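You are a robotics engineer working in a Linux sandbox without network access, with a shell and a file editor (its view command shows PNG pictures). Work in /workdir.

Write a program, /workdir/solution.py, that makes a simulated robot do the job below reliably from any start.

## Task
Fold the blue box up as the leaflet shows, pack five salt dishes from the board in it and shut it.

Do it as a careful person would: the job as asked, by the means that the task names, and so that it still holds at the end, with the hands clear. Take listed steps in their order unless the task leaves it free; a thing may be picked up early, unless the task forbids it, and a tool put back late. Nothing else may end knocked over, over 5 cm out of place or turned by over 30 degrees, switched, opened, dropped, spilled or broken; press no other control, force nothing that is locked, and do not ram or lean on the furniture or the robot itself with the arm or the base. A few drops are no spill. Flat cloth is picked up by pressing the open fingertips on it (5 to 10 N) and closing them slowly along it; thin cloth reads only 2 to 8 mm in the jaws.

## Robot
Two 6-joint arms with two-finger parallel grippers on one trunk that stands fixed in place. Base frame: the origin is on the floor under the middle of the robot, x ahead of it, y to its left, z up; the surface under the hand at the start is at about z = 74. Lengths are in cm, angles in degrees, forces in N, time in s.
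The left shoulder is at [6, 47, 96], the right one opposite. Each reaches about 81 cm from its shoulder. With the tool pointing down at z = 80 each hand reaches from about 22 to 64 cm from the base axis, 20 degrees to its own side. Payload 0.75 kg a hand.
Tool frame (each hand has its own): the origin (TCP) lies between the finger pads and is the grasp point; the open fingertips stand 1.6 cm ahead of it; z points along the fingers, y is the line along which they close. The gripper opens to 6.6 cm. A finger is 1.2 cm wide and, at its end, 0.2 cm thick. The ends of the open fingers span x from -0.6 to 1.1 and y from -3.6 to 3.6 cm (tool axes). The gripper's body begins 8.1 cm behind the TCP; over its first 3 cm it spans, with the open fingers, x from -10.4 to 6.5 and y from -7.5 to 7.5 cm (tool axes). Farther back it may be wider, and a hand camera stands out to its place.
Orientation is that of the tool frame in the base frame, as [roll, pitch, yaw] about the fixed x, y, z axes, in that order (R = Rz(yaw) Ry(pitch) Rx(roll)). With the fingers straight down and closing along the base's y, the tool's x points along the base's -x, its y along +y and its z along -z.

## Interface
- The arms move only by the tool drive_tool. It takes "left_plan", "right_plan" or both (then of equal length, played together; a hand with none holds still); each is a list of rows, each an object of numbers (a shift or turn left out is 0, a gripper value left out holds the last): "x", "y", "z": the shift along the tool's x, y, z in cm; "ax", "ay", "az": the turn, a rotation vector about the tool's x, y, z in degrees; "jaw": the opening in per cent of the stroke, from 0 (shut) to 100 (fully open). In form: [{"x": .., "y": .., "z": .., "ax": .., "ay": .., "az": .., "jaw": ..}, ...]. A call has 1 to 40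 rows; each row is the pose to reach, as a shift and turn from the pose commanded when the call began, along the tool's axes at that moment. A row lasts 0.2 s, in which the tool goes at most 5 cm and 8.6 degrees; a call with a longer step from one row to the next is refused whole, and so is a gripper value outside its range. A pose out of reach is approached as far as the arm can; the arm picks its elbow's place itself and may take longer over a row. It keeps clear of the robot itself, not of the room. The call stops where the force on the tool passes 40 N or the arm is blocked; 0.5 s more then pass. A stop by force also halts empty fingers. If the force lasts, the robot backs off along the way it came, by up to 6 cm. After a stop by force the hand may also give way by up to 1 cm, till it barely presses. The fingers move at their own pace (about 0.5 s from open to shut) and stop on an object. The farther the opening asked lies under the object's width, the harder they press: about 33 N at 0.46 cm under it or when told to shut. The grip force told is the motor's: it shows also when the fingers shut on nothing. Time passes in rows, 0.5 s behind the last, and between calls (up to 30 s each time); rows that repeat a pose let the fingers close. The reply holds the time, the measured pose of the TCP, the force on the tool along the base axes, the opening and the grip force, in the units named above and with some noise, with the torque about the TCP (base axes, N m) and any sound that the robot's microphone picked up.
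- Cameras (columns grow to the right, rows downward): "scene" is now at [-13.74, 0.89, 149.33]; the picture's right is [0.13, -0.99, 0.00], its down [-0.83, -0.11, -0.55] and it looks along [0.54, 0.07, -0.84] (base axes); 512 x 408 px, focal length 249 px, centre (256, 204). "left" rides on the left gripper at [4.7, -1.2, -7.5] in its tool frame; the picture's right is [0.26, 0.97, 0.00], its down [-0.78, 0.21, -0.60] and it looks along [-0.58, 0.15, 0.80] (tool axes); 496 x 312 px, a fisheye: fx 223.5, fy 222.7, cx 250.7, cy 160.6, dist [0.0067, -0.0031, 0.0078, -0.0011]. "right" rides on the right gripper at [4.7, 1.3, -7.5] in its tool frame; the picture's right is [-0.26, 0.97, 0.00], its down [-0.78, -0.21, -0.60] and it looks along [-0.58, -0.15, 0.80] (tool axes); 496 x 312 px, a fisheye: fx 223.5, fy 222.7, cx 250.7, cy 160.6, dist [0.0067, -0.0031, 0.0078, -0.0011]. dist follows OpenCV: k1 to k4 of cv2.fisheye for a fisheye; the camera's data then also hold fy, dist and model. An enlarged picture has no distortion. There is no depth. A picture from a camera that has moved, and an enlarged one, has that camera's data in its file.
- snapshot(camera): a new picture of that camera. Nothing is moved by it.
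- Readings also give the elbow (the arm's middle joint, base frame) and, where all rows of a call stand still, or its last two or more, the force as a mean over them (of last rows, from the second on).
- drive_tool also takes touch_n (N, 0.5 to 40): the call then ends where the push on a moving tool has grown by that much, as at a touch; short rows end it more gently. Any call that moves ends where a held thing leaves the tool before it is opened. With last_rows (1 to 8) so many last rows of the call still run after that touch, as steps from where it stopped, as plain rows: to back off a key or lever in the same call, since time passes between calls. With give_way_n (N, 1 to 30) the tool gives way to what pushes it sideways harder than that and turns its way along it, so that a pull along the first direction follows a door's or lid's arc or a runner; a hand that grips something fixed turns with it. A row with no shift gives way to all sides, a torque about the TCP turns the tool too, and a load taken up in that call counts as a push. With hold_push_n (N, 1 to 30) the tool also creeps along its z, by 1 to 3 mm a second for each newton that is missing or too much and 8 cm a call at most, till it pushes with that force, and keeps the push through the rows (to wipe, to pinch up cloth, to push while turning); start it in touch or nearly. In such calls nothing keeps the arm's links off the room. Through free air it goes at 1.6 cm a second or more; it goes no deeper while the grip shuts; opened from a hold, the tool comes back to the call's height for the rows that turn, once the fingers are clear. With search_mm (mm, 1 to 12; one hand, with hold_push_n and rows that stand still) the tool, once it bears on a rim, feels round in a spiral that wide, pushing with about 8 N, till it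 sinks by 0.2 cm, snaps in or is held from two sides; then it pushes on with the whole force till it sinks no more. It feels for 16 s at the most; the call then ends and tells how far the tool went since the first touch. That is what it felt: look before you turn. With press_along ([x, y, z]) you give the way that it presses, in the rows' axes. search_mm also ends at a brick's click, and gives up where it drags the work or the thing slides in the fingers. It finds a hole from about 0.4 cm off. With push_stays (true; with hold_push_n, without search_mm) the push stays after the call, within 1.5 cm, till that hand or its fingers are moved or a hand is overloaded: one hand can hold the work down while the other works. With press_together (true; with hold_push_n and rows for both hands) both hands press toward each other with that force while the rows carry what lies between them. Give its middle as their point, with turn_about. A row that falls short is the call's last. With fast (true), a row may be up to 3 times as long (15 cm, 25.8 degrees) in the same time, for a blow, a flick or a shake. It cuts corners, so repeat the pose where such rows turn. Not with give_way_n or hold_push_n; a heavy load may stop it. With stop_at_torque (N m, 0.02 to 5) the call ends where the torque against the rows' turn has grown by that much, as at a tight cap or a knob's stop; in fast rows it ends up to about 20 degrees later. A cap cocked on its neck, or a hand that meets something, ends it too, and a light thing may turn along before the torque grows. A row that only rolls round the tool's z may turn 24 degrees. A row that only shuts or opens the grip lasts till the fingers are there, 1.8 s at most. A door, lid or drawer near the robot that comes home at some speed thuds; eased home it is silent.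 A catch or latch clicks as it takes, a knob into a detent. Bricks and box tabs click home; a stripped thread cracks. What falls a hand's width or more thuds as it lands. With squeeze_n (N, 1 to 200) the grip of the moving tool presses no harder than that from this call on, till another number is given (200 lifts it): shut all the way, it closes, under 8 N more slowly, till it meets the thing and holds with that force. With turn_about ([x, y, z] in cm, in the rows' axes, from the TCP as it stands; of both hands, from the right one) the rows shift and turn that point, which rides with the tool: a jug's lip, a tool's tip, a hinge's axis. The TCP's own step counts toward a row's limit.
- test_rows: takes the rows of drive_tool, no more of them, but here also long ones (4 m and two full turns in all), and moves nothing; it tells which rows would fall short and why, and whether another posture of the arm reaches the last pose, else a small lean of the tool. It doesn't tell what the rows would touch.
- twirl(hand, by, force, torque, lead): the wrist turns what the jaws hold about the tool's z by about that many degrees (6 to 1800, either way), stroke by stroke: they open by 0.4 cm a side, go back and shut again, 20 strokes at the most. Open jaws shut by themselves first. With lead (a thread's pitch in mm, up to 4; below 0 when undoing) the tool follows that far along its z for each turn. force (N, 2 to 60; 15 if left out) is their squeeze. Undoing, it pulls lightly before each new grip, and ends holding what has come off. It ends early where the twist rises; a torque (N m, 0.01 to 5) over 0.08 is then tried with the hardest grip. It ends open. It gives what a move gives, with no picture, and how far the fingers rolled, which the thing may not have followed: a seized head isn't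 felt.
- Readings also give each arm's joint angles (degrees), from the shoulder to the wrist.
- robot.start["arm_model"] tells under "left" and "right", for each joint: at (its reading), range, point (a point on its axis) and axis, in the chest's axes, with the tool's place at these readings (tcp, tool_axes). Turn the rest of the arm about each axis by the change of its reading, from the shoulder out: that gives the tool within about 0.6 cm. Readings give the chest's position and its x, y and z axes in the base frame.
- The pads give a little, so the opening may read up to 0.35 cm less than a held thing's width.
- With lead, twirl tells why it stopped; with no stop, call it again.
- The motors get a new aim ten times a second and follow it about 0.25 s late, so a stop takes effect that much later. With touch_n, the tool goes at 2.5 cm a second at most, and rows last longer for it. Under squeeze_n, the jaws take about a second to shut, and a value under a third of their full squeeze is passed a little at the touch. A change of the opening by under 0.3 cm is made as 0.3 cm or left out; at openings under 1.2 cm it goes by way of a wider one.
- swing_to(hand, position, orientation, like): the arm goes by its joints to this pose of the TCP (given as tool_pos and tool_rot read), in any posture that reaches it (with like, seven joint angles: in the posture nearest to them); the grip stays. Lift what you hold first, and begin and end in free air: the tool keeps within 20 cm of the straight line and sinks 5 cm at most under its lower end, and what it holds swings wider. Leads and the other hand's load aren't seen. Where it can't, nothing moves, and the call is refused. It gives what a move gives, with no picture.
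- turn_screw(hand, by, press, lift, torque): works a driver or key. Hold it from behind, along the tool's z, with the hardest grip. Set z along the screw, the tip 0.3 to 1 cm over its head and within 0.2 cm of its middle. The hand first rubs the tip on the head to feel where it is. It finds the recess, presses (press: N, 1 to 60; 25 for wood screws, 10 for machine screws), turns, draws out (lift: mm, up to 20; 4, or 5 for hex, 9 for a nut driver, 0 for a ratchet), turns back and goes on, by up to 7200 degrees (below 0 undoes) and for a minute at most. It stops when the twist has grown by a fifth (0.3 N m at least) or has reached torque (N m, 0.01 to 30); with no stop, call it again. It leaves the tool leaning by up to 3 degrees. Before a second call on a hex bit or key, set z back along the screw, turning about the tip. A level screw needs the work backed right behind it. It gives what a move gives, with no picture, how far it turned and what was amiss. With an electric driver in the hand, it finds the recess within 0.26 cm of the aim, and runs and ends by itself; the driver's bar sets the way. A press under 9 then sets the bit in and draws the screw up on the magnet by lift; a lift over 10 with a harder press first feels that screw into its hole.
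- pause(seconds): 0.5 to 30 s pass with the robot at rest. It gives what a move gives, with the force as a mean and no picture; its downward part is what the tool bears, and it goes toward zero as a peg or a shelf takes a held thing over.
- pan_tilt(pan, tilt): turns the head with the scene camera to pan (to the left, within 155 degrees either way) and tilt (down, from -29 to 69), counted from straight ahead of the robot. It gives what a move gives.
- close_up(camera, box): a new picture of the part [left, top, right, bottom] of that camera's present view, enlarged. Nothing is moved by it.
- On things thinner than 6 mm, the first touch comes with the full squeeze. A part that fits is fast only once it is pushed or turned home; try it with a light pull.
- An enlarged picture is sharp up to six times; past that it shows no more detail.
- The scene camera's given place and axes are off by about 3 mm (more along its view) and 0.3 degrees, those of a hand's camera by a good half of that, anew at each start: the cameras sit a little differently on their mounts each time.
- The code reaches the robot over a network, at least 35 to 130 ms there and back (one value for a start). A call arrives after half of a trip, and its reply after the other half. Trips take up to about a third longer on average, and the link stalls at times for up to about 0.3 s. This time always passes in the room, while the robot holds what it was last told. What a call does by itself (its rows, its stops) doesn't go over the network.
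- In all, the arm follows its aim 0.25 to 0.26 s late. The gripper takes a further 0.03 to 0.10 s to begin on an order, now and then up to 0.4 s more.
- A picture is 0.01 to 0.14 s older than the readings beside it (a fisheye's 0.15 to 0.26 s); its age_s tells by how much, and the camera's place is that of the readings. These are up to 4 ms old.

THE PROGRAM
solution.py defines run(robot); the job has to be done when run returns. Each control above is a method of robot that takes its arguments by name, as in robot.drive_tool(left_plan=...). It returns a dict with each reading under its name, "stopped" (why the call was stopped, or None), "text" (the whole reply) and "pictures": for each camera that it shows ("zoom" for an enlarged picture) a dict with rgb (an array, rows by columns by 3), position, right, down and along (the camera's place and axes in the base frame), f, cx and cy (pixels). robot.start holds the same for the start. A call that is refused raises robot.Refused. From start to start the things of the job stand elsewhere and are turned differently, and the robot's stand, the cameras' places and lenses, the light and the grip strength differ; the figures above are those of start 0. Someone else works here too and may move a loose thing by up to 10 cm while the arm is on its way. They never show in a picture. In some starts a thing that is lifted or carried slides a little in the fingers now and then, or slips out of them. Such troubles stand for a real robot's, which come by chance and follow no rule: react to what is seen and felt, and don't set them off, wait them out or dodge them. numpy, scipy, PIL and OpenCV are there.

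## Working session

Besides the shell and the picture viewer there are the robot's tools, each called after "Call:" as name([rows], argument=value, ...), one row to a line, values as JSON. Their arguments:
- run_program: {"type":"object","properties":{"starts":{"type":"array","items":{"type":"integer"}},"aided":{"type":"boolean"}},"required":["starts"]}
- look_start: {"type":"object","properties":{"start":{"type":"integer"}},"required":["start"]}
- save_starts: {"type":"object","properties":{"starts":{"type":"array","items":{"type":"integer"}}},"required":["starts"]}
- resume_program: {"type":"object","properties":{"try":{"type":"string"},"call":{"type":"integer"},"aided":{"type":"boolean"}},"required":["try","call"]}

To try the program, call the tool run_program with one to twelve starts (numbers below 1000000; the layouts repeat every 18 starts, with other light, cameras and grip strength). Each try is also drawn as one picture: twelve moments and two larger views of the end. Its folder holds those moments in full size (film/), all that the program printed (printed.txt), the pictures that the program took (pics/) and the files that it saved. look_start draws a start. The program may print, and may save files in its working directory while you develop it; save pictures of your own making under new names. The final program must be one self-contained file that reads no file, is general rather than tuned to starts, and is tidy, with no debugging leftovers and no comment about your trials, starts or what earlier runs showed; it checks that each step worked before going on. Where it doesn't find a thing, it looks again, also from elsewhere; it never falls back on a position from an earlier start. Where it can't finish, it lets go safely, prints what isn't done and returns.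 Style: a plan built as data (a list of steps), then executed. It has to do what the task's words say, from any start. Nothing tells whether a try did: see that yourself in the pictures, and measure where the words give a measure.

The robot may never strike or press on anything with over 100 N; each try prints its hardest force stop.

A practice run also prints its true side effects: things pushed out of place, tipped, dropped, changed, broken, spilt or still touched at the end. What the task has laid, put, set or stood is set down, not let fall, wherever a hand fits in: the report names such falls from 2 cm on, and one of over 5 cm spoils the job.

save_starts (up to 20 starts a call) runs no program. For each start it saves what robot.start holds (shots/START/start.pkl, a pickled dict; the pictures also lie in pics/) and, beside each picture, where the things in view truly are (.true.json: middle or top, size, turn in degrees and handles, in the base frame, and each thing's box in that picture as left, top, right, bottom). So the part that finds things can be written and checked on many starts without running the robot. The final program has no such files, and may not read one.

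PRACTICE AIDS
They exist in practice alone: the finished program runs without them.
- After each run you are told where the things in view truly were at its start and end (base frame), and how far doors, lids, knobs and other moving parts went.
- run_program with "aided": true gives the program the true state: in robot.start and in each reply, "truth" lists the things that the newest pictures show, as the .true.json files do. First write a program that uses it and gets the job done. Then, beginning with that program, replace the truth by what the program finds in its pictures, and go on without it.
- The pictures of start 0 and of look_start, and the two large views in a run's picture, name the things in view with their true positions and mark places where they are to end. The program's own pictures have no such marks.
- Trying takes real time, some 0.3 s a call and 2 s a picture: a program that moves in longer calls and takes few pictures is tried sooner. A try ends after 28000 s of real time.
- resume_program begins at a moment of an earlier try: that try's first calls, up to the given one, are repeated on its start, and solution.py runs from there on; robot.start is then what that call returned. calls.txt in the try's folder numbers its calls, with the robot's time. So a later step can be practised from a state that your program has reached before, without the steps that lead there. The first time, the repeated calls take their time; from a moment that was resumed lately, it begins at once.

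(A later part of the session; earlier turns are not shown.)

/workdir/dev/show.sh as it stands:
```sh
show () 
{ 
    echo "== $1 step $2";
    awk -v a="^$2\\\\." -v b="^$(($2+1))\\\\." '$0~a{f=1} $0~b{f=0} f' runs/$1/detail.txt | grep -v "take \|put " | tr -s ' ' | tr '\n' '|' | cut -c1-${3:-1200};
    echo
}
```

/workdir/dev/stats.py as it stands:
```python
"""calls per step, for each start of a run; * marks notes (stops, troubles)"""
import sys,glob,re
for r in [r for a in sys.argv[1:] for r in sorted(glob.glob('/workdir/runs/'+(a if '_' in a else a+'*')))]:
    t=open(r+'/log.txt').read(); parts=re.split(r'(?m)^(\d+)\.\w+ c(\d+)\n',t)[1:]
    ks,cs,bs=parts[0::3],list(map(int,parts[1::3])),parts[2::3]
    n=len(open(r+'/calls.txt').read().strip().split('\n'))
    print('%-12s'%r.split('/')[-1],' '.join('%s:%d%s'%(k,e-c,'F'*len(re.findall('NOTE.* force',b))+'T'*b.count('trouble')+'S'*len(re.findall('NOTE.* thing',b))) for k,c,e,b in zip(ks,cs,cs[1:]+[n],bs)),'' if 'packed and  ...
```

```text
truly, at the start (base frame, cm): blue box middle [30.4, -13.4, 74.1], turned -92.0 degrees; salt dish middle [44.9, 16.2, 76.4], turned 2.0 degrees; blue box inside top [30.6, -13.4, 74.3], turned -92.0 degrees; salt dish middle [44.6, 24.2, 76.4], turned 2.0 degrees; salt dish middle [45.2, 8.2, 76.4], turned 2.0 degrees; salt dish middle [52.3, 20.5, 76.4], turned 2.0 degrees; salt dish middle [52.7, 12.5, 76.4], turned 2.0 degrees; blue box left side middle [30.8, 1.7, 74.1], turned to 0.0 degrees (shut 90.0, open 0.0); blue box left front ear middle [22.6, 1.9, 74.1], turned to 0.0 degrees (shut 90.0, open 0.0); blue box front wall middle [22.3, -13.2, 74.1], turned to -0.0 degrees (shut 90.0, open 0.0); board middle [48.7, 16.3, 74.6], turned 2.0 degrees; blue box wall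 top middle [20.0, -13.1, 74.1], turned to -0.0 degrees (shut 90.0, open 0.0); blue box left back ear middle [38.9, 1.4, 74.1], turned to 0.0 degrees (shut 90.0, open 0.0); blue box inner wall middle [17.8, -13.1, 74.1], turned to 0.0 degrees (shut 90.0, open 0.0); blue box back wall middle [38.5, -13.6, 74.1], turned to -0.0 degrees (shut 90.0, open 0.0); blue box left lid wing middle [46.8, 0.3, 74.1], turned to 0.0 degrees (shut 90.0, open 0.0)
truly, at the end (base frame, cm): blue box middle [35.4, -13.2, 74.1], turned -179.0 degrees; blue box inside top [35.4, -13.4, 74.3], turned -179.0 degrees; orange t-shirt middle [56.4, 43.2, 77.2], its own corners (two of the hem, then the upper outer ends) [[55.9, 51.1, 74.1], [56.8, 43.9, 74.1], [46.6, 38.3, 74.1], [64.1, 48.7, 74.1]], the middle of its top edge [54.2, 34.8, 74.5], 21% lying open; blue box back wall middle [35.5, -19.5, 76.1], turned to 86.9 degrees (shut 90.0, open 0.0); blue box lid middle [35.4, -13.9, 77.8], turned to 95.5 degrees (shut 90.0, open 0.0); board middle [48.7, 16.3, 74.6], turned 2.0 degrees; blue box right lid wing middle [22.7, -13.9, 76.4], turned to 88.8 degrees (shut 90.0, open 0.0); blue box right side middle [22.3, -13.4, 76.1], turned to 91.8 degrees (shut 90.0, open 0.0); blue box left side middle [48.5, -13.0, 76.1], turned to 90.2 degrees (shut 90.0, open 0.0); blue box lid flap middle [35.3, -8.2, 76.0], turned to 83.8 degrees (shut 90.0, open 0.0); blue box wall top middle [35.3, -7.3, 78.1], turned to 87.3 degrees (shut 90.0, open 0.0); blue box inner wall middle [35.3, -7.7, 76.2], turned to 91.6 degrees (shut 90.0, open 0.0); blue box front wall middle [35.3, -7.0, 76.1], turned to 89.2 degrees (shut 90.0, open 0.0)
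truly, parts that move: blue box left side turns from 90 (shut) to 0 (open) degrees: 0 at the start, -0.1 to 152.2 on the way, 90.2 at the end; blue box left front ear turns from 90 (shut) to 0 (open) degrees: 0 at the start, -51.4 to 144.8 on the way, 89.5 at the end; blue box front wall turns from 90 (shut) to 0 (open) degrees: -0 at the start, -0 to 90.7 on the way, 89.2 at the end; blue box wall top turns from 90 (shut) to 0 (open) degrees: -0 at the start, -0 to 98.6 on the way, 87.3 at the end; blue box left back ear turns from 90 (shut) to 0 (open) degrees: 0 at the start, -51.4 to 144.5 on the way, 89.3 at the end; blue box inner wall turns from 90 (shut) to 0 (open) degrees: 0 at the start, 0 to 110.5 on the way, 91.6 at the end; blue box back wall turns from 90 (shut) to 0 (open) degrees: -0 at the start, -0.6 to 90.6 on the way, 86.9 at the end; blue box left lid wing turns from 90 (shut) to 0 (open) degrees: 0 at the start, 0 to 153.8 on the way, 90.3 at the end

start 44: the program ran to its end; ended at 1329 s after 615 calls; force stops 2, the hardest at 40 N; side effects: none; picture: runs/102_start44/film.png
truly, at the start (base frame, cm): blue box middle [35.4, -13.8, 74.1], turned -86.0 degrees; salt dish middle [46.4, 22.6, 76.4], turned -100.0 degrees; blue box inside top [35.6, -13.8, 74.3], turned -86.0 degrees; salt dish middle [33.2, 17.3, 76.4], turned -100.0 degrees; salt dish middle [38.5, 24.0, 76.4], turned -100.0 degrees; salt dish middle [41.1, 15.8, 76.4], turned -100.0 degrees; salt dish middle [30.6, 25.5, 76.4], turned -100.0 degrees; blue box left side middle [34.2, 1.3, 74.1], turned to 0.0 degrees (shut 90.0, open 0.0); blue box left back ear middle [42.3, 1.9, 74.1], turned to 0.0 degrees (shut 90.0, open 0.0); blue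 box left front ear middle [26.0, 0.6, 74.1], turned to 0.0 degrees (shut 90.0, open 0.0); blue box back wall middle [43.5, -13.1, 74.1], turned to -0.0 degrees (shut 90.0, open 0.0); blue box front wall middle [27.3, -14.4, 74.1], turned to -0.0 degrees (shut 90.0, open 0.0); blue box wall top middle [25.0, -14.6, 74.1], turned to -0.0 degrees (shut 90.0, open 0.0); blue box left lid wing middle [50.3, 1.6, 74.1], turned to 0.0 degrees (shut 90.0, open 0.0); blue box inner wall middle [22.8, -14.8, 74.1], turned to 0.0 degrees (shut 90.0, open 0.0); blue box lid middle [51.1, -12.5, 74.1], turned to -0.0 degrees (shut 90.0, open 0.0)
truly, at the end (base frame, cm): blue box inside top [35.8, -14.5, 74.3], turned -178.0 degrees; orange t-shirt middle [56.4, 48.2, 77.2], its own corners (two of the hem, then the upper outer ends) [[55.9, 56.1, 74.1], [56.9, 48.9, 74.1], [46.6, 43.2, 74.1], [64.1, 53.7, 74.1]], the middle of its top edge [54.2, 39.8, 74.5], 21% lying open; blue box back wall middle [36.0, -20.6, 76.1], turned to 87.0 degrees (shut 90.0, open 0.0); board middle [37.8, 20.3, 74.6], turned -100.0 degrees; blue box lid middle [35.8, -15.1, 77.8], turned to 95.9 degrees (shut 90.0, open 0.0); blue box right lid wing middle [23.1, -15.4, 76.3], turned to 89.4 degrees (shut 90.0, open 0.0); blue box right side middle [22.7, -14.9, 76.1], turned to 91.8 degrees (shut 90.0, open 0.0); blue box left side middle [48.9, -13.8, 76.1], turned to 90.4 degrees (shut 90.0, open 0.0); blue box lid flap middle [35.6, -9.3, 75.9], turned to 83.4 degrees (shut 90.0, open 0.0); blue box wall top middle [35.5, -8.5, 78.1], turned to 87.7 degrees (shut 90.0, open 0.0); blue box inner wall middle [35.5, -8.9, 76.2], turned to 91.2 degrees (shut 90.0, open 0.0); blue box front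 wall middle [35.5, -8.2, 76.1], turned to 89.2 degrees (shut 90.0, open 0.0)
truly, parts that move: blue box left side turns from 90 (shut) to 0 (open) degrees: 0 at the start, -0.1 to 159.5 on the way, 90.4 at the end; blue box left back ear turns from 90 (shut) to 0 (open) degrees: 0 at the start, -75.4 to 143.4 on the way, 89.3 at the end; blue box left front ear turns from 90 (shut) to 0 (open) degrees: 0 at the start, -75.4 to 144.6 on the way, 89.5 at the end; blue box back wall turns from 90 (shut) to 0 (open) degrees: -0 at the start, -0.4 to 90.9 on the way, 87 at the end; blue box front wall turns from 90 (shut) to 0 (open) degrees: -0 at the start, -0 to 90.7 on the way, 89.2 at the end; blue box wall top turns from 90 (shut) to 0 (open) degrees: -0 at the start, -0 to 98.6 on the way, 87.7 at the end; blue box left lid wing turns from 90 (shut) to 0 (open) degrees: 0 at the start, 0 to 148.1 on the way, 87.8 at the end; blue box inner wall turns from 90 (shut) to 0 (open) degrees: 0 at the start, 0 to 110.3 on the way, 91.2 at the end

start 47: the program ran to its end; ended at 1221 s after 570 calls; force stops 1, the hardest at 40 N; side effects: none; picture: runs/102_start47/film.png
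truly, at the start (base frame, cm): blue box middle [37.2, -20.8, 74.1], turned -98.0 degrees; salt dish middle [33.6, 16.7, 76.4], turned -94.0 degrees; blue box inside top [37.3, -20.8, 74.3], turned -98.0 degrees; salt dish middle [37.1, 8.9, 76.4], turned -94.0 degrees; salt dish middle [41.6, 16.2, 76.4], turned -94.0 degrees; salt dish middle [49.6, 15.7, 76.4], turned -94.0 degrees; salt dish middle [45.1, 8.4, 76.4], turned -94.0 degrees; blue box back wall middle [45.2, -21.9, 74.1], turned to -0.0 degrees (shut 90.0, open 0.0); blue box left side middle [39.2, -5.8, 74.1], turned to 0.0 degrees (shut 90.0, open 0.0); blue box front wall middle [29.1, -19.7, 74.1], turned to -0.0 degrees (shut 90.0, open 0.0); blue box left back ear middle [47.2, -6.9, 74.1], turned to 0.0 degrees (shut 90.0, open 0.0); blue box wall top middle [26.9, -19.4, 74.1], turned to -0.0 degrees (shut 90.0, open 0.0); blue box left front ear middle [31.0, -4.7, 74.1], turned to 0.0 degrees (shut 90.0, open 0.0); blue box inner wall middle [24.6, -19.1, 74.1], turned to 0.0 degrees (shut 90.0, open 0.0); blue box lid middle [52.8, -22.9, 74.1], turned to -0.0 degrees (shut 90.0, open 0.0); blue box left lid wing middle [54.9, -8.9, 74.1], turned to 0.0 degrees (shut 90.0, open 0.0)
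truly, at the end (base frame, cm): blue box inside top [35.9, -14.4, 74.3], turned -178.0 degrees; orange t-shirt middle [56.4, 43.2, 77.2], its own corners (two of the hem, then the upper outer ends) [[55.9, 51.1, 74.1], [56.8, 43.9, 74.1], [46.6, 38.3, 74.1], [64.1, 48.7, 74.1]], the middle of its top edge [54.2, 34.8, 74.5], 21% lying open; blue box back wall middle [36.2, -20.5, 76.1], turned to 87.0 degrees (shut 90.0, open 0.0); blue box lid middle [36.0, -14.9, 77.7], turned to 96.3 degrees (shut 90.0, open 0.0); board middle [41.3, 12.4, 74.6], turned -94.0 degrees; blue box right lid wing middle [23.3, -15.2, 76.3], turned to 90.2 degrees (shut 90.0, open 0.0); blue box right side middle [22.9, -14.7, 76.1], turned to 91.8 degrees (shut 90.0, open 0.0); blue box left side middle [49.1, -13.7, 76.1], turned to 90.3 degrees (shut 90.0, open 0.0); blue box wall top middle [35.7, -8.4, 78.1], turned to 89.8 degrees (shut 90.0, open 0.0); blue box lid flap middle [35.8, -9.2, 75.9], turned to 83.0 degrees (shut 90.0, open 0.0); blue box inner wall middle [35.7, -8.7, 76.2], turned to 89.2 degrees (shut 90.0, open 0.0); blue box front wall middle [35.7, -8.0, 76.1], turned to 89.2 degrees (shut 90.0, open 0.0)
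truly, parts that move: blue box back wall turns from 90 (shut) to 0 (open) degrees: -0 at the start, -0.2 to 90.7 on the way, 87 at the end; blue box left side turns from 90 (shut) to 0 (open) degrees: 0 at the start, 0 to 158.1 on the way, 90.3 at the end; blue box front wall turns from 90 (shut) to 0 (open) degrees: -0 at the start, -0 to 90.7 on the way, 89.2 at the end; blue box left back ear turns from 90 (shut) to 0 (open) degrees: 0 at the start, -70.9 to 147.6 on the way, 89.3 at the end; blue box wall top turns from 90 (shut) to 0 (open) degrees: -0 at the start, -0 to 98.6 on the way, 89.8 at the end; blue box left front ear turns from 90 (shut) to 0 (open) degrees: 0 at the start, -70.9 to 146.1 on the way, 89.5 at the end; blue box inner wall turns from 90 (shut) to 0 (open) degrees: 0 at the start, 0 to 110.7 on the way, 89.2 at the end; blue box lid turns from 90 (shut) to 0 (open) degrees: -0 at the start, -0.1 to 96.4 on the way, 96.3 at the end
```

```bash
cd /workdir; ls; ls dev src; wc -l src/*; python3 dev/stats.py 102 | head -80
```

```text
dev
log.txt
old
pics
runs
shots
solution.py
src
start0
v
dev:
__pycache__
all.py
base0.py
build.py
cal1.py
cal2.py
clutter.pkl
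conv.py
counter
data.py
ed.py
ev.py
fake.py
finders.py
fr.py
fr2.py
fr3.py
full.py
h2.py
harness.py
kin.py
kp.py
layouts.pkl
lib.py
log.py
maps.py
old_kink.py
pics.py
res.py
sheet.py
show.py
show.sh
stats.py
steps1.py
steps2.py
t1.py
t2.py
t3.py
timing.py
tools.py
why.py
x1.py
x2.py
x_rig.py

src:
a_geometry.py
b_arm.py
c_box.py
c_hand.py
d_vision.py
d_with_track.py
e_rig.py
e_watch.py
f_bench.py
f_survey.py
g_folds.py
h_pack.py
head.txt
i_plan.py
   101 src/a_geometry.py
   144 src/b_arm.py
   117 src/c_box.py
    62 src/c_hand.py
   300 src/d_vision.py
   136 src/d_with_track.py
   158 src/e_rig.py
    86 src/e_watch.py
   203 src/f_bench.py
   165 src/f_survey.py
   455 src/g_folds.py
   118 src/h_pack.py
     6 src/head.txt
   131 src/i_plan.py
  2182 total
102_start36  1:37 2:12 3:32 4:18F 5:32 6:20 7:28 8:24 9:23 10:42 11:17 12:25 13:14 14:20 15:29 16:21 17:21 18:24 19:20 20:22 21:19 22:19 23:35 
102_start37  1:27 2:12 3:22 4:21F 5:20 6:20 7:28 8:26 9:13 10:22 11:16 12:24 13:14 14:20 15:29 16:21 17:18 18:31 19:20 20:20 21:20 22:19 23:34 
102_start38  1:28 2:12 3:31 4:19F 5:20 6:20 7:28 8:14 9:27 10:60FFFT 11:17 12:23 13:14 14:20 15:29 16:21 17:20 18:24 19:19 20:20 21:20 22:20 23:36 
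102_start39  0:10 1:27 2:12 3:32 4:20F 5:20 6:18 7:28 8:26 9:24 10:31 11:17 12:25 13:14 14:19 15:29 16:21 17:18 18:33 19:20 20:40 21:20 22:20 23:32 24:24 
102_start40  0:10 1:28 2:12 3:32 4:20F 5:20 6:20 7:28 8:14 9:13 10:21 11:17 12:23 13:14 14:20 15:29 16:21 17:20 18:24 19:20 20:20 21:20 22:19 23:42F 24:13 
102_start41  1:29 2:12 3:32 4:20F 5:20 6:20 7:28 8:26 9:27 10:21 11:17 12:231FFFFFT FAIL
102_start42  1:28 2:12 3:31 4:18F 5:19 6:20 7:27 8:37 9:13 10:31 11:17 12:24 13:14 14:21 15:28 16:20 17:20 18:24 19:20 20:20 21:19 22:20 23:34 
102_start44  1:28 2:12 3:21 4:19F 5:20 6:20 7:27 8:58 9:13 10:31 11:17 12:24 13:14 14:20 15:29 16:21 17:21 18:35F 19:39 20:20 21:20 22:20 23:38 
102_start46  0:10 1:27 2:12 3:32 4:21FF 5:20 6:14 7:27 8:25 9:26 10:42 11:29 12:40FFFTT 13:56TTTTT 24:22 FAIL
102_start47  1:29 2:12 3:32 4:20F 5:20 6:20 7:28 8:26 9:13 10:30 11:16 12:24 13:14 14:21 15:29 16:22 17:19 18:32 19:20 20:20 21:19 22:19 23:37 
102_start49  1:28 2:12 3:32 4:18 5:20 6:20 7:28 8:26 9:13 10:22 11:29 12:25 13:14 14:20 15:29 16:20 17:19 18:53 19:40 20:19 21:20 22:19 23:37 
102_start52  1:28 2:12 3:31 4:18 5:20 6:20 7:28 8:25 9:24 10:31 11:16 12:180FFFFFFFFTTT FAIL
```

```bash
cd /workdir; cat src/g_folds.py
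```

```text
FLAP = ("front", "top", "inner")


def settled(held):
    """The angle to which a crease springs back after it was held for some seconds."""
    return 0.635 * held - 7


class Folder(Surveyor):
    """The folds of the leaflet."""

    def floor_spots(self, side, xs, nearest):
        """Places on the floor for a holding hand, from `nearest` back toward its own side."""
        s = SIGN[side]
        return [(x, y) for y in np.arange(nearest, 9.1 * s, 1.5 * s) for x in xs]

    def drag(self, poses):
        """Slide the flat blank to a new place under two fingertips, which cannot turn it."""
        def slide(heading, lean):
            press = self.pressing(3.0, 0, heading, lean, 0, STROKE, [self.box], ("floor",))
            hold = inverse(self.box.pose) @ press.work[0].pose
            ways = [Way(pose @ hold, STROKE, box=Box(pose, self.box.angles)) for pose in poses]
            return press._replace(work=ways, leave=[self.above(ways[-1])])

        self.park("left")
        stroke = slide(*self.choose("right", slide, product((0, 30, 60, -30), (0, 12, 24))))
        self.press("right", stroke, 8.0)
        pulls = 3.0 * unit(np.diff(np.array(poses)[:, :3, 3], axis=0)) - 8.0 * Z_AXIS
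        self.go("right", [way._replace(force=pull) for way, pull in zip(stroke.work[1:], pulls)], speed=4, mode=PRESSING)
        self.holding["right"], self.box = None, stroke.work[-1].box
        self.go("right", stroke.leave, mode=PRESSING)

    def side_grip(self, x, lean):
        """The frame, in the box's axes, of fingers on both faces of the right side wall."""
        return inverse(self.box.pose) @ self.box.frames()["right side"] @ frame(
            rot((90, 0, 0)) @ hand(0, lean), (x, -HALF_Y - 1.2, CARD / 2))

    def carry(self, poses):
        """Take the box by a standing wall and slide it to a new place."""
        rolled = self.box.angles["inner"] > 70

        def slide(along, lean):
            grip = frame(hand(90, lean), (0.3 - HALF_X, along, 1.4)) if rolled else self.side_grip(along, lean)

            def way(pose, gap=0.0, back=0.0):
                return Way(pose @ grip @ frame(p=(0, 0, -back)), gap, box=Box(pose, self.box.angles))

            over, off = way(self.box.pose, 2.8, 3.8), way(poses[-1], 2.8, 3.8)
            return Stroke([self.above(over, 8), over, way(self.box.pose, 2.8)],
                          [way(pose) for pose in poses],
                          [way(poses[-1], 2.8), off, self.above(off, 8)],
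                          FLAP + ("right front ear",) if rolled else ("right side", "floor"))

        self.park("left")
        variants = product((-3, -7, 2), (5, 15, -5)) if rolled else product((0, 2), (0, -12, 12))
        self.perform("right", slide, self.choose("right", slide, variants), 0.5)
        self.box = Box(poses[-1], self.box.angles)

    def peel_side(self):
        """Slide a fingertip along the table against the right side's edge, and lift the edge by friction."""
        name = "right side"

        def edge(bank, x, lean, level=0.05):
            R = self.box.hand(0, lean, bank)

            def way(angle, off, up=0.0, push=0.0, down=0.0):
                box = self.box.folded({name: angle})
                panel = box.frames()[name]
                point = apply(panel, (x, -SIDE_TOP - off, level)) + up * Z_AXIS
                return Way(frame(R, point + R[:, 1] * STROKE / 2), STROKE, push * panel[:3, 1] - down * Z_AXIS, box)

            return Stroke([self.above(way(0, 0.5)), way(0, 0.5, 0.7)],
                          [way(0, 0.5), way(0, 0.5, down=5), way(0, 0.5, down=1.5), way(0, 0, down=1.5),
                           way(0, -0.05, push=4, down=1.5), way(3, -0.08, push=4.5), way(7, -0.08, push=7)]
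                          + [way(angle, -0.1, push=8) for angle in range(14, 43, 7)],
                          [way(42, 0), way(42, 1.3), self.above(way(42, 1.3), 5)],
                          (name, "right front ear", "right back ear"))

        variant = self.choose("right", edge, product((10, 13), (0, 3, -3), (0, -10, 10)))
        self.hold_for("right", edge(*variant), self.floor_spots("left", (0,), -1.0))
        stroke = self.begin("right", edge, variant)
        landed = self.go("right", stroke.work[:2], speed=2, mode=PRESSING)[2]
        stroke = edge(*variant, 0.06 + np.clip(landed, -0.25, 0.3))
        self.go("right", stroke.work[2:5], speed=1, mode=PRESSING)
        self.go("right", stroke.work[5:], speed=1.3, mode=PRESSING)
        self.wait(3)
        self.check("right")
        self.go("right", stroke.leave, speed=5, mode=PRESSING)

    def fold_side(self, side, peak=171, wait=8):
        """Bend a side wall well past where it is to stand, since it springs back."""
        s, name = SIGN[side], side + " side"

        def overbend(out, bank, heading, x, gap=2.4):
            R, start = self.box.hand(heading, 0, -s * bank), self.box.angles[name]

            def way(angle, off=0.0):
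                return self.finger_way(self.box.folded({name: angle}), name, (x, s * (HALF_Y + 3.0)), R, s, gap, off)

            first = way(start, 0.4)
            first = first._replace(pose=shifted(first.pose, out * s * self.box.pose[:3, 1]))
            back = [way(angle) for angle in np.linspace(peak, 0.58 * peak, 6)[1:]] + [way(0.5 * peak, 0.8)]
            return Stroke([self.above(first), first],
                          [way(start, 0.3)] + [way(t) for t in np.r_[start + 5:min(peak, 120):9, 120:peak:2, peak]],
                          back + [self.above(back[-1])], (name, side + " front ear", side + " back ear"))

        variant = self.choose(side, overbend, product((1.5, 1.05), (30, 24, 36), (0, -12, 12), (0, -3, 3)))
        self.hold_for(side, overbend(*variant), self.floor_spots(OTHER[side], (0,), 1.0 * s))
        self.perform(side, overbend, variant, wait)

    def fold_ear(self, side, end):
        """Pinch an ear from above and swing it in by the wrist, well past square."""
        s, e, name = SIGN[side], {"front": -1, "back": 1}[end], f"{side} {end} ear"

        def ear(peak, lean, heading):
            start, wall = self.box.angles[name], self.box.angles[side + " side"]
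            spot, turn = (e * (EAR_X + 2.8), s * (HALF_Y + 2.0), CARD / 2), rot((-90 * s, 0, 0)) @ hand(heading, lean)

            def way(angle, gap=0.0):
                share = np.interp(angle - max(start, 0), (0, 30), (0, 1)) * (gap == 0)
                box = self.box.folded({name: angle, side + " side": wall + share * (90.5 - wall)})
                panel = box.frames()[name]
                return Way(frame(panel[:3, :3] @ turn, apply(panel, spot)), gap, -3.0 * share * Z_AXIS, box)

            around, done = way(start, 3.0), way(settled(peak), 2.0)
            return Stroke([self.above(around, 7.5), self.above(around, 4.8), around],
                          [way(t) for t in np.r_[start:peak:7, peak]],
                          [way(t) for t in np.linspace(peak, settled(peak), 7)[1:]] + [done, self.above(done, 7.5)],
                          (name, side + " side"))

        peaks = (152, 144) if self.box.angles[name] > 40 else (152, 144, 125, 100)
        variant = self.choose("right", ear, product(peaks, (0, -12, 12), (0, 180)), enough=0.65)
        if side == "right":
            self.hold_for("right", ear(*variant), self.floor_spots("left", (0,), 3.0))
        else:
            self.park("left")
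        self.perform("right", ear, variant, 7)

    def pin_for(self, stroke, name, spots):
        """The left hand's shut fingertips hold a panel on the table, close to its crease."""
        other = arm_cloud(self.arms["right"], all_ways(stroke))
        boxes = [way.box for way in stroke.work[::-3]]

        def pin(spot, turn, lean, bank):
            heading = self.bearing("left", self.box.at(*spot, 0)) + turn
            return self.pressing(*spot, heading, lean, bank, 0.0, boxes, (name, "floor"))

        variant = self.choose("left", pin, product(spots, (0, -25, 25, -50), (12, 24, 36), (0, 12, -12)), other)
        self.press("left", pin(*variant), 16.0)

    def crease_by_lever(self, name):
        """Start a crease of the floor: the left hand pins the panel, the right one lifts the floor by the right side."""
        x, share, pins = {"left side": (2.5, 1.0, [(x, HALF_Y + 1.2) for x in (2, 0, 4)]),
                          "front": (2.8, 0.6, [(-HALF_X - 1.2, y) for y in (1, 4, 6, 9, 11)])}[name]

        def lever(angle, lean):
            grip = self.side_grip(x, -lean)

            def way(tip, gap=0.0):
                box = self.box.tipped(name, tip)
                R = (self.box.tipped(name, share * tip).pose @ grip)[:3, :3]
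                return Way(frame(R, box.at(*grip[:3, 3])), gap, box=box)

            around = way(0, 2.5)
            over = around._replace(pose=around.pose @ frame(p=(0, 0, -3.8)))
            return Stroke([self.above(over, 9), over, around], [way(t) for t in np.linspace(0, angle, 9)],
                          [around, over, self.above(over, 9)], ("right side", "floor"))

        variant = self.choose("right", lever, product((50, 44), (15, 5, -5, 25) if share < 1 else (0, -12, 12)))
        self.pin_for(lever(*variant), name, pins)
        stroke = self.begin("right", lever, variant, speed=6)
        self.pinch("right", stroke.work[0])
        self.go("right", stroke.work[1:], speed=6, mode=LOADED)
        self.wait(6)
        self.check("right")
        self.go("right", stroke.work[:3:-1], speed=10, mode=LOADED)
        self.let_go("left")
        self.go("right", stroke.work[3::-1], speed=8, mode=LOADED)
        self.go("right", stroke.leave, mode=PRESSING)

    def lifting(self, wall, name, spot, reach, gives, R, touched):
        """A finger goes under a flap from the right and pushes a wall up against the ears."""
        start = self.box.angles[wall]

        def way(t, off=0.0):
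            box = self.box.folded({wall: start + t * (90 - start)})
            box = box.folded({flap: box.angles[flap] + t * give for flap, give in gives.items()})
            return self.finger_way(box, name, spot, R, -1, off=off)

        def beside(way):
            return way._replace(pose=shifted(way.pose, -(spot[1] + reach + 1.3) * self.box.pose[:3, 1]))

        first, back = way(0, 0.3), [way(t) for t in (0.85, 0.7, 0.55)] + [way(0.4, 0.3)]
        return Stroke([self.above(beside(first), 9), beside(first)], [first] + [way(t) for t in np.linspace(0.08, 1, 10)],
                      back + [beside(back[-1]), self.above(beside(back[-1]), 11)], touched)

    def raise_front(self):
        def under_flap(x, bank, heading, lean):
            return self.lifting("front", "inner", (x, -11.3), 12.6, {"top": 7, "inner": 5},
                                self.box.hand(heading, lean, bank), FLAP)

        variant = self.choose("right", under_flap, product((-12.4, -11.5), (30, 24, 40), (10, 25, 40), (0, -12, -24)))
        self.hold_for("right", under_flap(*variant), self.floor_spots("left", (4.5, 2.5, 0.5), 3.0), ("back",))
        self.perform("right", under_flap, variant, 5)

    def straddling(self, pose, spare, box):
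        """From a frame with shut fingers inside the front wall, the way with the other finger `spare` before it."""
        local = inverse(box.pose) @ pose
        wall = apply(inverse(local), [(-HALF_X - CARD / 2, local[1, 3], z) for z in (min(WALL, local[2, 3]), WALL + 0.2)])
        gap = (wall[:, 1] + 0.096 * np.minimum(wall[:, 2], 0)).max() + spare
        return Way(pose @ frame(p=(0, gap / 2, 0)), gap, box=box)

    def roll_front(self):
        """One finger rolls the inner wall over the ears until its tabs meet the floor. A slanted pinch then lifts
        them to their slots, and rocking the pinch strokes them down until they click."""
        def rolled(y, lean, x, z, bank, spare=0.0):
            box = self.box.folded(dict(zip(FLAP, (90, 80, 100))))
            return self.straddling(frame(box.hand(90, lean, bank), box.at(x, y, z)), spare, box)

        def roll(y, lean):
            front, top, inner = [self.box.angles[name] for name in FLAP]
            shapes = [(front, top, inner, 0, 2.9), (90, top + 6, inner + 4, -18, 3.2),
                      (91, max(45, top + 12), max(8, inner + 6), -18, 2.7), (90, 85, max(15, inner + 12), -3, 2.8),
                      (89, 97, max(35, inner + 18), 14, 3.2), (89, 97, 54, 26, 3.55)]

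            def way(t, off=0.0):
                *angles, bank, along = [np.interp(t, range(len(shapes)), values) for values in zip(*shapes)]
                box = self.box.folded(dict(zip(FLAP, angles)))
                pose = self.finger_way(box, "inner", (-TOP_END - along, y), box.hand(90, lean, bank), -1, 0.0, off).pose
                if t < 3:
                    gap = np.interp(t, (0.5, 2.25), (0, way(3).gap))
                    return Way(pose @ frame(p=(0, gap / 2, 0)), gap, box=box)
                return self.straddling(pose, np.interp(t, (3, 5), (0.7, 0.3)), box)

            edge = apply(inverse(self.box.pose) @ self.box.frames()["inner"], (-INNER_END, y, 0))
            first = Way(frame(self.box.hand(90, lean, 10), self.box.at(*edge - (1.5, 0, 1.4))), 0.0, box=self.box)
            opened = rolled(y, lean, -4.6, 1.8, 3, 0.8)
            return Stroke([self.above(first, 11), first], [way(t) for t in np.linspace(0.25, 5, 20)],
                          [rolled(y, lean, -5.2, 1.5, 32, 0.3), opened, self.above(opened, 10)], FLAP + ("right front ear",))

        variant = self.choose("right", roll, product((-8.0, -6), (5, 15, -5)))
        self.hold_for("right", roll(*variant), self.floor_spots("left", (4.5, 2.5, 0.5), 3.0), ("back",))
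        stroke, arm = self.begin("right", roll, variant), self.arms["right"]
        wide, shut = stroke.work[-1], rolled(*variant, -5.4, 1.3, 26)
        self.heard = ""
        self.go("right", stroke.work[:-3], speed=4, mode=LOADED)
        for _ in range(4):
            self.go("right", stroke.work[-3:-1], speed=3, mode=LOADED, settle=2)
            self.go("right", [wide], speed=3, mode=PRESSING)
            self.check("right")
            gaps = [STROKE] * 2
            while len(gaps) < 16 and gaps[-2] - arm.gap > 0.04 and arm.gap > 1.7:
                gaps.append(arm.gap)
                share = np.clip((wide.gap - arm.gap + 0.4) / (wide.gap - shut.gap), 0, 1)
                self.go("right", [Way(blend(wide.pose, shut.pose, share), 0.0)], speed=3, mode=PRESSING, dwell=6)
                self.check("right")
            for bank in (2, 30, -2, 34) if arm.gap < 2.0 else ():
                turn = about(self.box.at(-EAR_X, 0, 2.2), (bank - 26) * self.box.pose[:3, 1])
                self.go("right", [Way(turn @ shut.pose, 0.0)], speed=1.5, mode=PRESSING, dwell=3)
                self.check("right")
                if "click" in self.heard:
                    break
            if "click" in self.heard:
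                break
        self.go("right", stroke.leave, speed=6, mode=PRESSING)

    def crease_back(self):
        """Start the back wall's crease: take the box by its front wall and tip it over that crease."""
        def tipping(angle, y, lean):
            def way(tip, gap=0.0):
                box = self.box.tipped("back", tip)
                return Way(box.pose @ frame(hand(90, lean, np.interp(tip, (0, 12), (0, 6))), (-HALF_X + 0.3, y, 1.2)),
                           gap, box=box)

            around = way(0, 3.0)
            return Stroke([self.above(around, 8), self.above(around, 5), around],
                          [way(t) for t in np.linspace(0, angle, 11)], [around, self.above(around, 8)],
                          FLAP + ("right front ear", "floor"))

        self.park("left")
        variant = self.choose("right", tipping, product((48, 42, 36), (-4, -8), (5, 15, -5)))
        stroke = self.begin("right", tipping, variant, speed=6)
        self.pinch("right", stroke.work[0])
        self.go("right", stroke.work[1:], speed=6, mode=LOADED)
        self.wait(6)
        self.check("right")
        self.go("right", stroke.work[-2::-1], speed=8, mode=LOADED)
        self.go("right", stroke.leave, mode=PRESSING)

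    def gripping(self, box, name, spot, slant=0.0, gap=0.0, down=0.0):
        """The fingers on both faces of a panel of the lid, pointing toward the back wall."""
        panel = box.frames()[name]
        return Way(frame(panel[:3, :3] @ rot_y(90) @ hand(90, 0, slant), apply(panel, (*spot, CARD / 2))),
                   gap, -down * Z_AXIS, box)

    def raise_back(self):
        """Pinch the lid's end and swing it up until the back wall meets the ears, then on over the box,
        so that afterwards the lid stands upright by itself."""
        back, lid, depth = self.box.angles["back"], self.box.angles["lid"], 5.3

        def swing(peak, tilt, y, turn):
            def way(back, lid, slant=0.0, spare=0.0):
                gap = max(0.0, depth * (sind(-slant) - 0.096 * cosd(slant))) + 2 * spare
                way = self.gripping(self.box.folded({"back": back, "lid": lid}), "lid", (TUCK_END - depth, y), slant, gap)
                return way._replace(pose=way.pose @ frame(p=(0, spare - gap / 2, 0)))

            slant = min(0.0, back + lid + tilt - 90)
            around, done = way(back, lid, slant, 1.0), way(48, settled(peak), 0, 1.3)
            behind = around._replace(pose=shifted(around.pose, (depth + 1) * around.box.frames()["lid"][:3, 0]))
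            return flipped(Stroke([self.above(behind, 12), behind, around],
                                  [way(angle, lid) for angle in np.linspace(back - slant, 90, 8)]
                                  + [way(90, angle, -5) for angle in np.linspace(lid + 6, peak, 9)],
                                  [way(90 - 42 * t, peak + t * (settled(peak) - peak)) for t in np.linspace(0.15, 1, 7)]
                                  + [done, self.above(done, 20)], ("lid", "tuck")), turn)

        self.park("left")
        variant = self.choose("right", swing, product((68, 62), (60, 50, 40), (-2, -6, 3), (0, 180)), enough=0.6)
        self.perform("right", swing, variant, 8, speed=5)

    def fold_wing(self, side):
        """Pinch a wing of the lid from above and swing it in by the wrist."""
        s, name = SIGN[side], side + " wing"

        def swing(tilt, turn, peak=164):
            start, back = self.box.angles[name], self.box.angles["back"]

            def way(angle, gap=0.0):
                share = np.interp(angle - start, (0, 40), (0, 1))
                box = self.box.folded({name: angle, "back": back + 10 * share * (gap == 0), "tuck": min(0.0, 150 - 1.3 * angle)})
                way = self.gripping(box, name, (18.8, s * 14.8), 0, gap)
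                return way._replace(pose=way.pose @ frame(rot_y(s * np.interp(angle, (70, 125), (tilt, 30)))))

            def over(way, up, before=0.0):
                return way._replace(pose=shifted(way.pose, way.box.frames()["lid"][:3, :3] @ (up, 0, before)))

            around, done = way(start, 3.0), way(settled(peak), 2.0)
            return flipped(Stroke([over(around, 2.5, 5 * cosd(min(start, 90)) + 2), over(around, 2.5), around],
                                  [way(t) for t in np.r_[start:peak:7, peak]],
                                  [way(t) for t in np.linspace(peak, settled(peak), 7)[1:]] + [done, over(done, 2.5), over(done, 3, 4)],
                                  (name, "tuck", "lid")), turn)

        variant = self.choose("right", swing, product((30, 20, 10, 0), (90 - 90 * s, 90 + 90 * s)), enough=0.6)
        self.lean_on_front(swing(*variant))
        self.perform("right", swing, variant, 8)

    def lean_on_front(self, stroke):
        """The left hand's shut fingers press on the top of the front wall."""
        other = arm_cloud(self.arms["right"], all_ways(stroke)[::2] + stroke.work[-1:])
        boxes = [way.box for way in stroke.work[::-4]]

        def rest(spin, y, lean, turn):
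            heading = self.bearing("left", self.box.at(-HALF_X, y, 0)) + turn
            return flipped(self.pressing(-HALF_X + 0.4 + 0.5 * cosd(heading), y, heading, lean, 0, 0.0, boxes, FLAP,
                                         WALL + 0.15), spin)

        self.press("left", rest(*self.choose("left", rest, product((0, 90, -90), (0, -5, 5, -9, 9), (25, 40), (0, -25, 25)), other)), 12.0)

    def fold_tuck(self):
        """Pinch the lid's front flap and turn it inward, drawing the lid back to give the hand room."""
        def turning(shape, y, lean, turn):
            peak, low = shape
            back, lid, start = [self.box.angles[name] for name in ("back", "lid", "tuck")]

            def way(angle, share, gap=0.0, lead=0.0):
                share = 1 + share * (low / (back + lid) - 1)
                box = self.box.folded({"back": share * back, "lid": share * lid, "tuck": angle})
                way = self.gripping(box, "tuck", (LID_END + 0.9, y), -lead, gap)
                return way._replace(pose=way.pose @ frame(rot_y(-lean)))

            around, done = way(start, 0, 2.6), way(settled(peak), 0.4, 2.2)
            over, off = [way._replace(pose=way.pose @ frame(p=(0, 0, -4))) for way in (around, done)]
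            return flipped(Stroke([self.above(over, 21), over, around],
                                  [way(start + t * (peak - start), t ** 2, 0, 5 * (t > 0)) for t in np.linspace(0, 1, 14)],
                                  [way(peak + t * (settled(peak) - peak), 1 - 0.6 * t) for t in np.linspace(0, 1, 7)[1:]]
                                  + [done, off], ("tuck", "lid")), turn)

        variant = self.choose("right", turning, product(((115, 45), (115, 35), (115, 25), (105, 25)), (4, -4), (0, 15), (0, 180)))
        self.lean_on_front(turning(*variant))
        self.perform("right", turning, variant, 6, speed=6)

    def lid_way(self, back, lid, lean, turn, off=0.0):
        """One finger on the lid's outer face, the other behind the back wall as soon as it gets there."""
        box = self.box.folded({"back": back, "lid": lid})
        spot = apply(inverse(box.pose) @ box.frames()["lid"], (BEND_X + 5.7, 0, -off))
        bank = min(58.0, np.degrees(np.arccos(np.clip((HALF_X + CARD / 2 - spot[0]) / STROKE, 0, 1))))
        R = hand(90, lean, bank)
        return Way(box.pose @ frame(R, spot - R[:, 1] * STROKE / 2) @ frame(rot_z(turn)), STROKE, box=box)

    def shut_lid(self):
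        """The right hand brings the lid down and backs the hinge. The left one keeps the box from sliding
        and guides the flap in, whose spring then holds the lid."""
        def lowering(lean, turn):
            shapes = list(np.linspace((31, 30), (90, 42), 9)) + [(90, 60), (90, 70)]
            first = self.lid_way(*shapes[0], lean, turn, 1.2)
            behind = first._replace(pose=first.pose @ frame(p=(0, 0, -3)))
            work = [self.lid_way(*shape, lean, turn) for shape in shapes]
            return Stroke([self.above(behind, 8), behind, first], work, [], ("lid", "back"))

        variant = self.choose("right", lowering, product((0, 15, -15), (0, 180)))
        other = arm_cloud(self.arms["right"], all_ways(lowering(*variant))[::2])

        def guiding(heading, y, spin, lean):
            def ways(*places):
                return [Way(frame(self.box.hand(heading, lean) @ rot_z(spin), self.box.at(x, y, z)), 0.0) for x, z in places]

            return Stroke(ways((-8.3, 7.5), (-7.6, 2.5), (-6.5, 2.5)),
                          ways((-8.3, 2.7), (-8.3, 6.9), (-6.9, 6.9), (-5.85, 6.5), (-5.15, 6.05), (-4.45, 5.9), (-4.7, 5.1)),
                          ways((-6.0, 5.3), (-7.6, 5.3), (-7.6, 2.5), (-6.5, 2.5)), ())

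        def lower(lid, backing, most):
            """Press harder until the finger has come down as far as that angle takes it; tells what is missing."""
            way = self.lid_way(90, lid, *variant)
            inward = way.box.frames()["lid"][:3, 2]
            for _ in range(4):
                force = push[0] * inward - backing * self.box.pose[:3, 0]
                missing = -self.go("right", [way._replace(force=force)], speed=2, mode=PRESSING) @ inward
                if missing < 0.12 or push[0] >= most:
                    break
                push[0] = min(most, push[0] + 1 + 5 * missing)
            self.note("lower", lid, round(missing, 2), round(push[0], 1))
            self.check("right")
            return missing

        posture = self.choose("left", guiding, product((15, 25, 5, -10), (0, -4, -8), (-90, 90), (45, 52)), other)
        guide = self.begin("left", guiding, posture, speed=5)
        work, sprung, push = self.begin("right", lowering, variant).work, self.box.angles, [2.0]
        work = [way._replace(force=-np.interp(way.box.angles["back"], (65, 90), (0, 5)) * self.box.pose[:3, 0]) for way in work]
        self.go("right", work[:6], speed=4, mode=LOADED)
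        self.go("right", work[6:9], speed=3, mode=PRESSING)
        for backing in (3, 6, 1):
            lower(60, backing, 2)
            if lower(70, 1, 10) < 0.5:
                break
            push[0] = 2.0
            self.go("right", [self.lid_way(88, 36, *variant), work[8]], speed=3, mode=PRESSING)
        else:
            raise Blocked("the lid's wings do not pass the ears")
        self.box = work[-1].box
        self.look()
        guide = guiding(*posture)
        self.go("left", guide.work[:3], speed=4, settle=1)
        self.go("left", guide.work[3:6], speed=3, settle=1)
        self.check("left")
        lower(75, 0, 12)
        self.go("left", guide.work[6:], speed=2, mode=LOADED)
        self.check("left")
        lower(80, 0, 12)
        self.go("left", guide.leave, speed=4)
        if lower(85, 0, 14) < 0.4:
            lower(91, 0, 14)
            self.wait(12)
        self.go("right", [self.above(self.lid_way(90, 90, *variant), 14)], speed=5, mode=PRESSING)
        self.go("left", guide.enter[::-1], mode=PRESSING)
        self.box = self.box.folded(dict(back=50, lid=46, tuck=sprung["tuck"]))
        self.wait(4)
```

```bash
cd /workdir; source dev/show.sh; show 102_start52 11 3000; show 102_start52 12 9000
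```

```text
== 102_start52 step 11
11.raise_front c285| right under_flap 1.1 [-12.4, 40, 10, -24]| left holder 1.5 [6.6, [4.5, 3.0], -25, 24]| [301] front=46 ls=90|

== 102_start52 step 12
12.roll_front c301| right roll 1.0 [-8.0, 5]| left holder 0.9 [3.5, [4.5, 6.0], -50, 36]| NOTE 343 r6 r held| NOTE 345 r4 r held| [352] front=52 top=56 inner=41 ERR inner 18/41 top 79/56| right roll 0.5 [-8.0, 5]| NOTE 362 r2 r force| NOTE 364 r3 r force| NOTE 366 r4 r force| trouble the right hand meets too much force| [374] (31.8 -10.3 -3) | trouble the right hand has no room for its work| right slide 1.5 [0, 0]| right roll 0.6 [-8.0, 5]| left holder 0.9 [6.6, [4.5, 6.0], -25, 42]| [386] ERR inner 19/41| [391] ERR inner 19/41 top 77/56| NOTE 399 r2 r force| NOTE 401 r3 r force| [441] (30.6 -11.1 -7) inner=46 ERR inner 21/46| right slide 1.5 [0, 0]| [445] ERR inner 21/45 top 76/56| right roll 0.4 [-8.0, 5]| left holder 0.9 [6.6, [4.5, 6.0], -25, 42]| [454] ERR inner 21/45| [459] ERR inner 21/45 top 76/56| NOTE 465 r1 r force| NOTE 467 r2 r force| NOTE 469 r4 r force| trouble the right hand meets too much force| [477] (31.8 -11.0 -2) ERR inner 39/46|Could not roll the inner wall into its slots: the right hand meets too much force.|Not done: roll the inner wall into its slots; start the back wall's crease; raise the back wall; fold the lid's right wing; fold the lid's left wing; fold the lid's flap; pack dish 1; pack dish 2; pack dish 3; pack dish 4; pack dish 5; shut the lid|cpu 57 of 90|
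```

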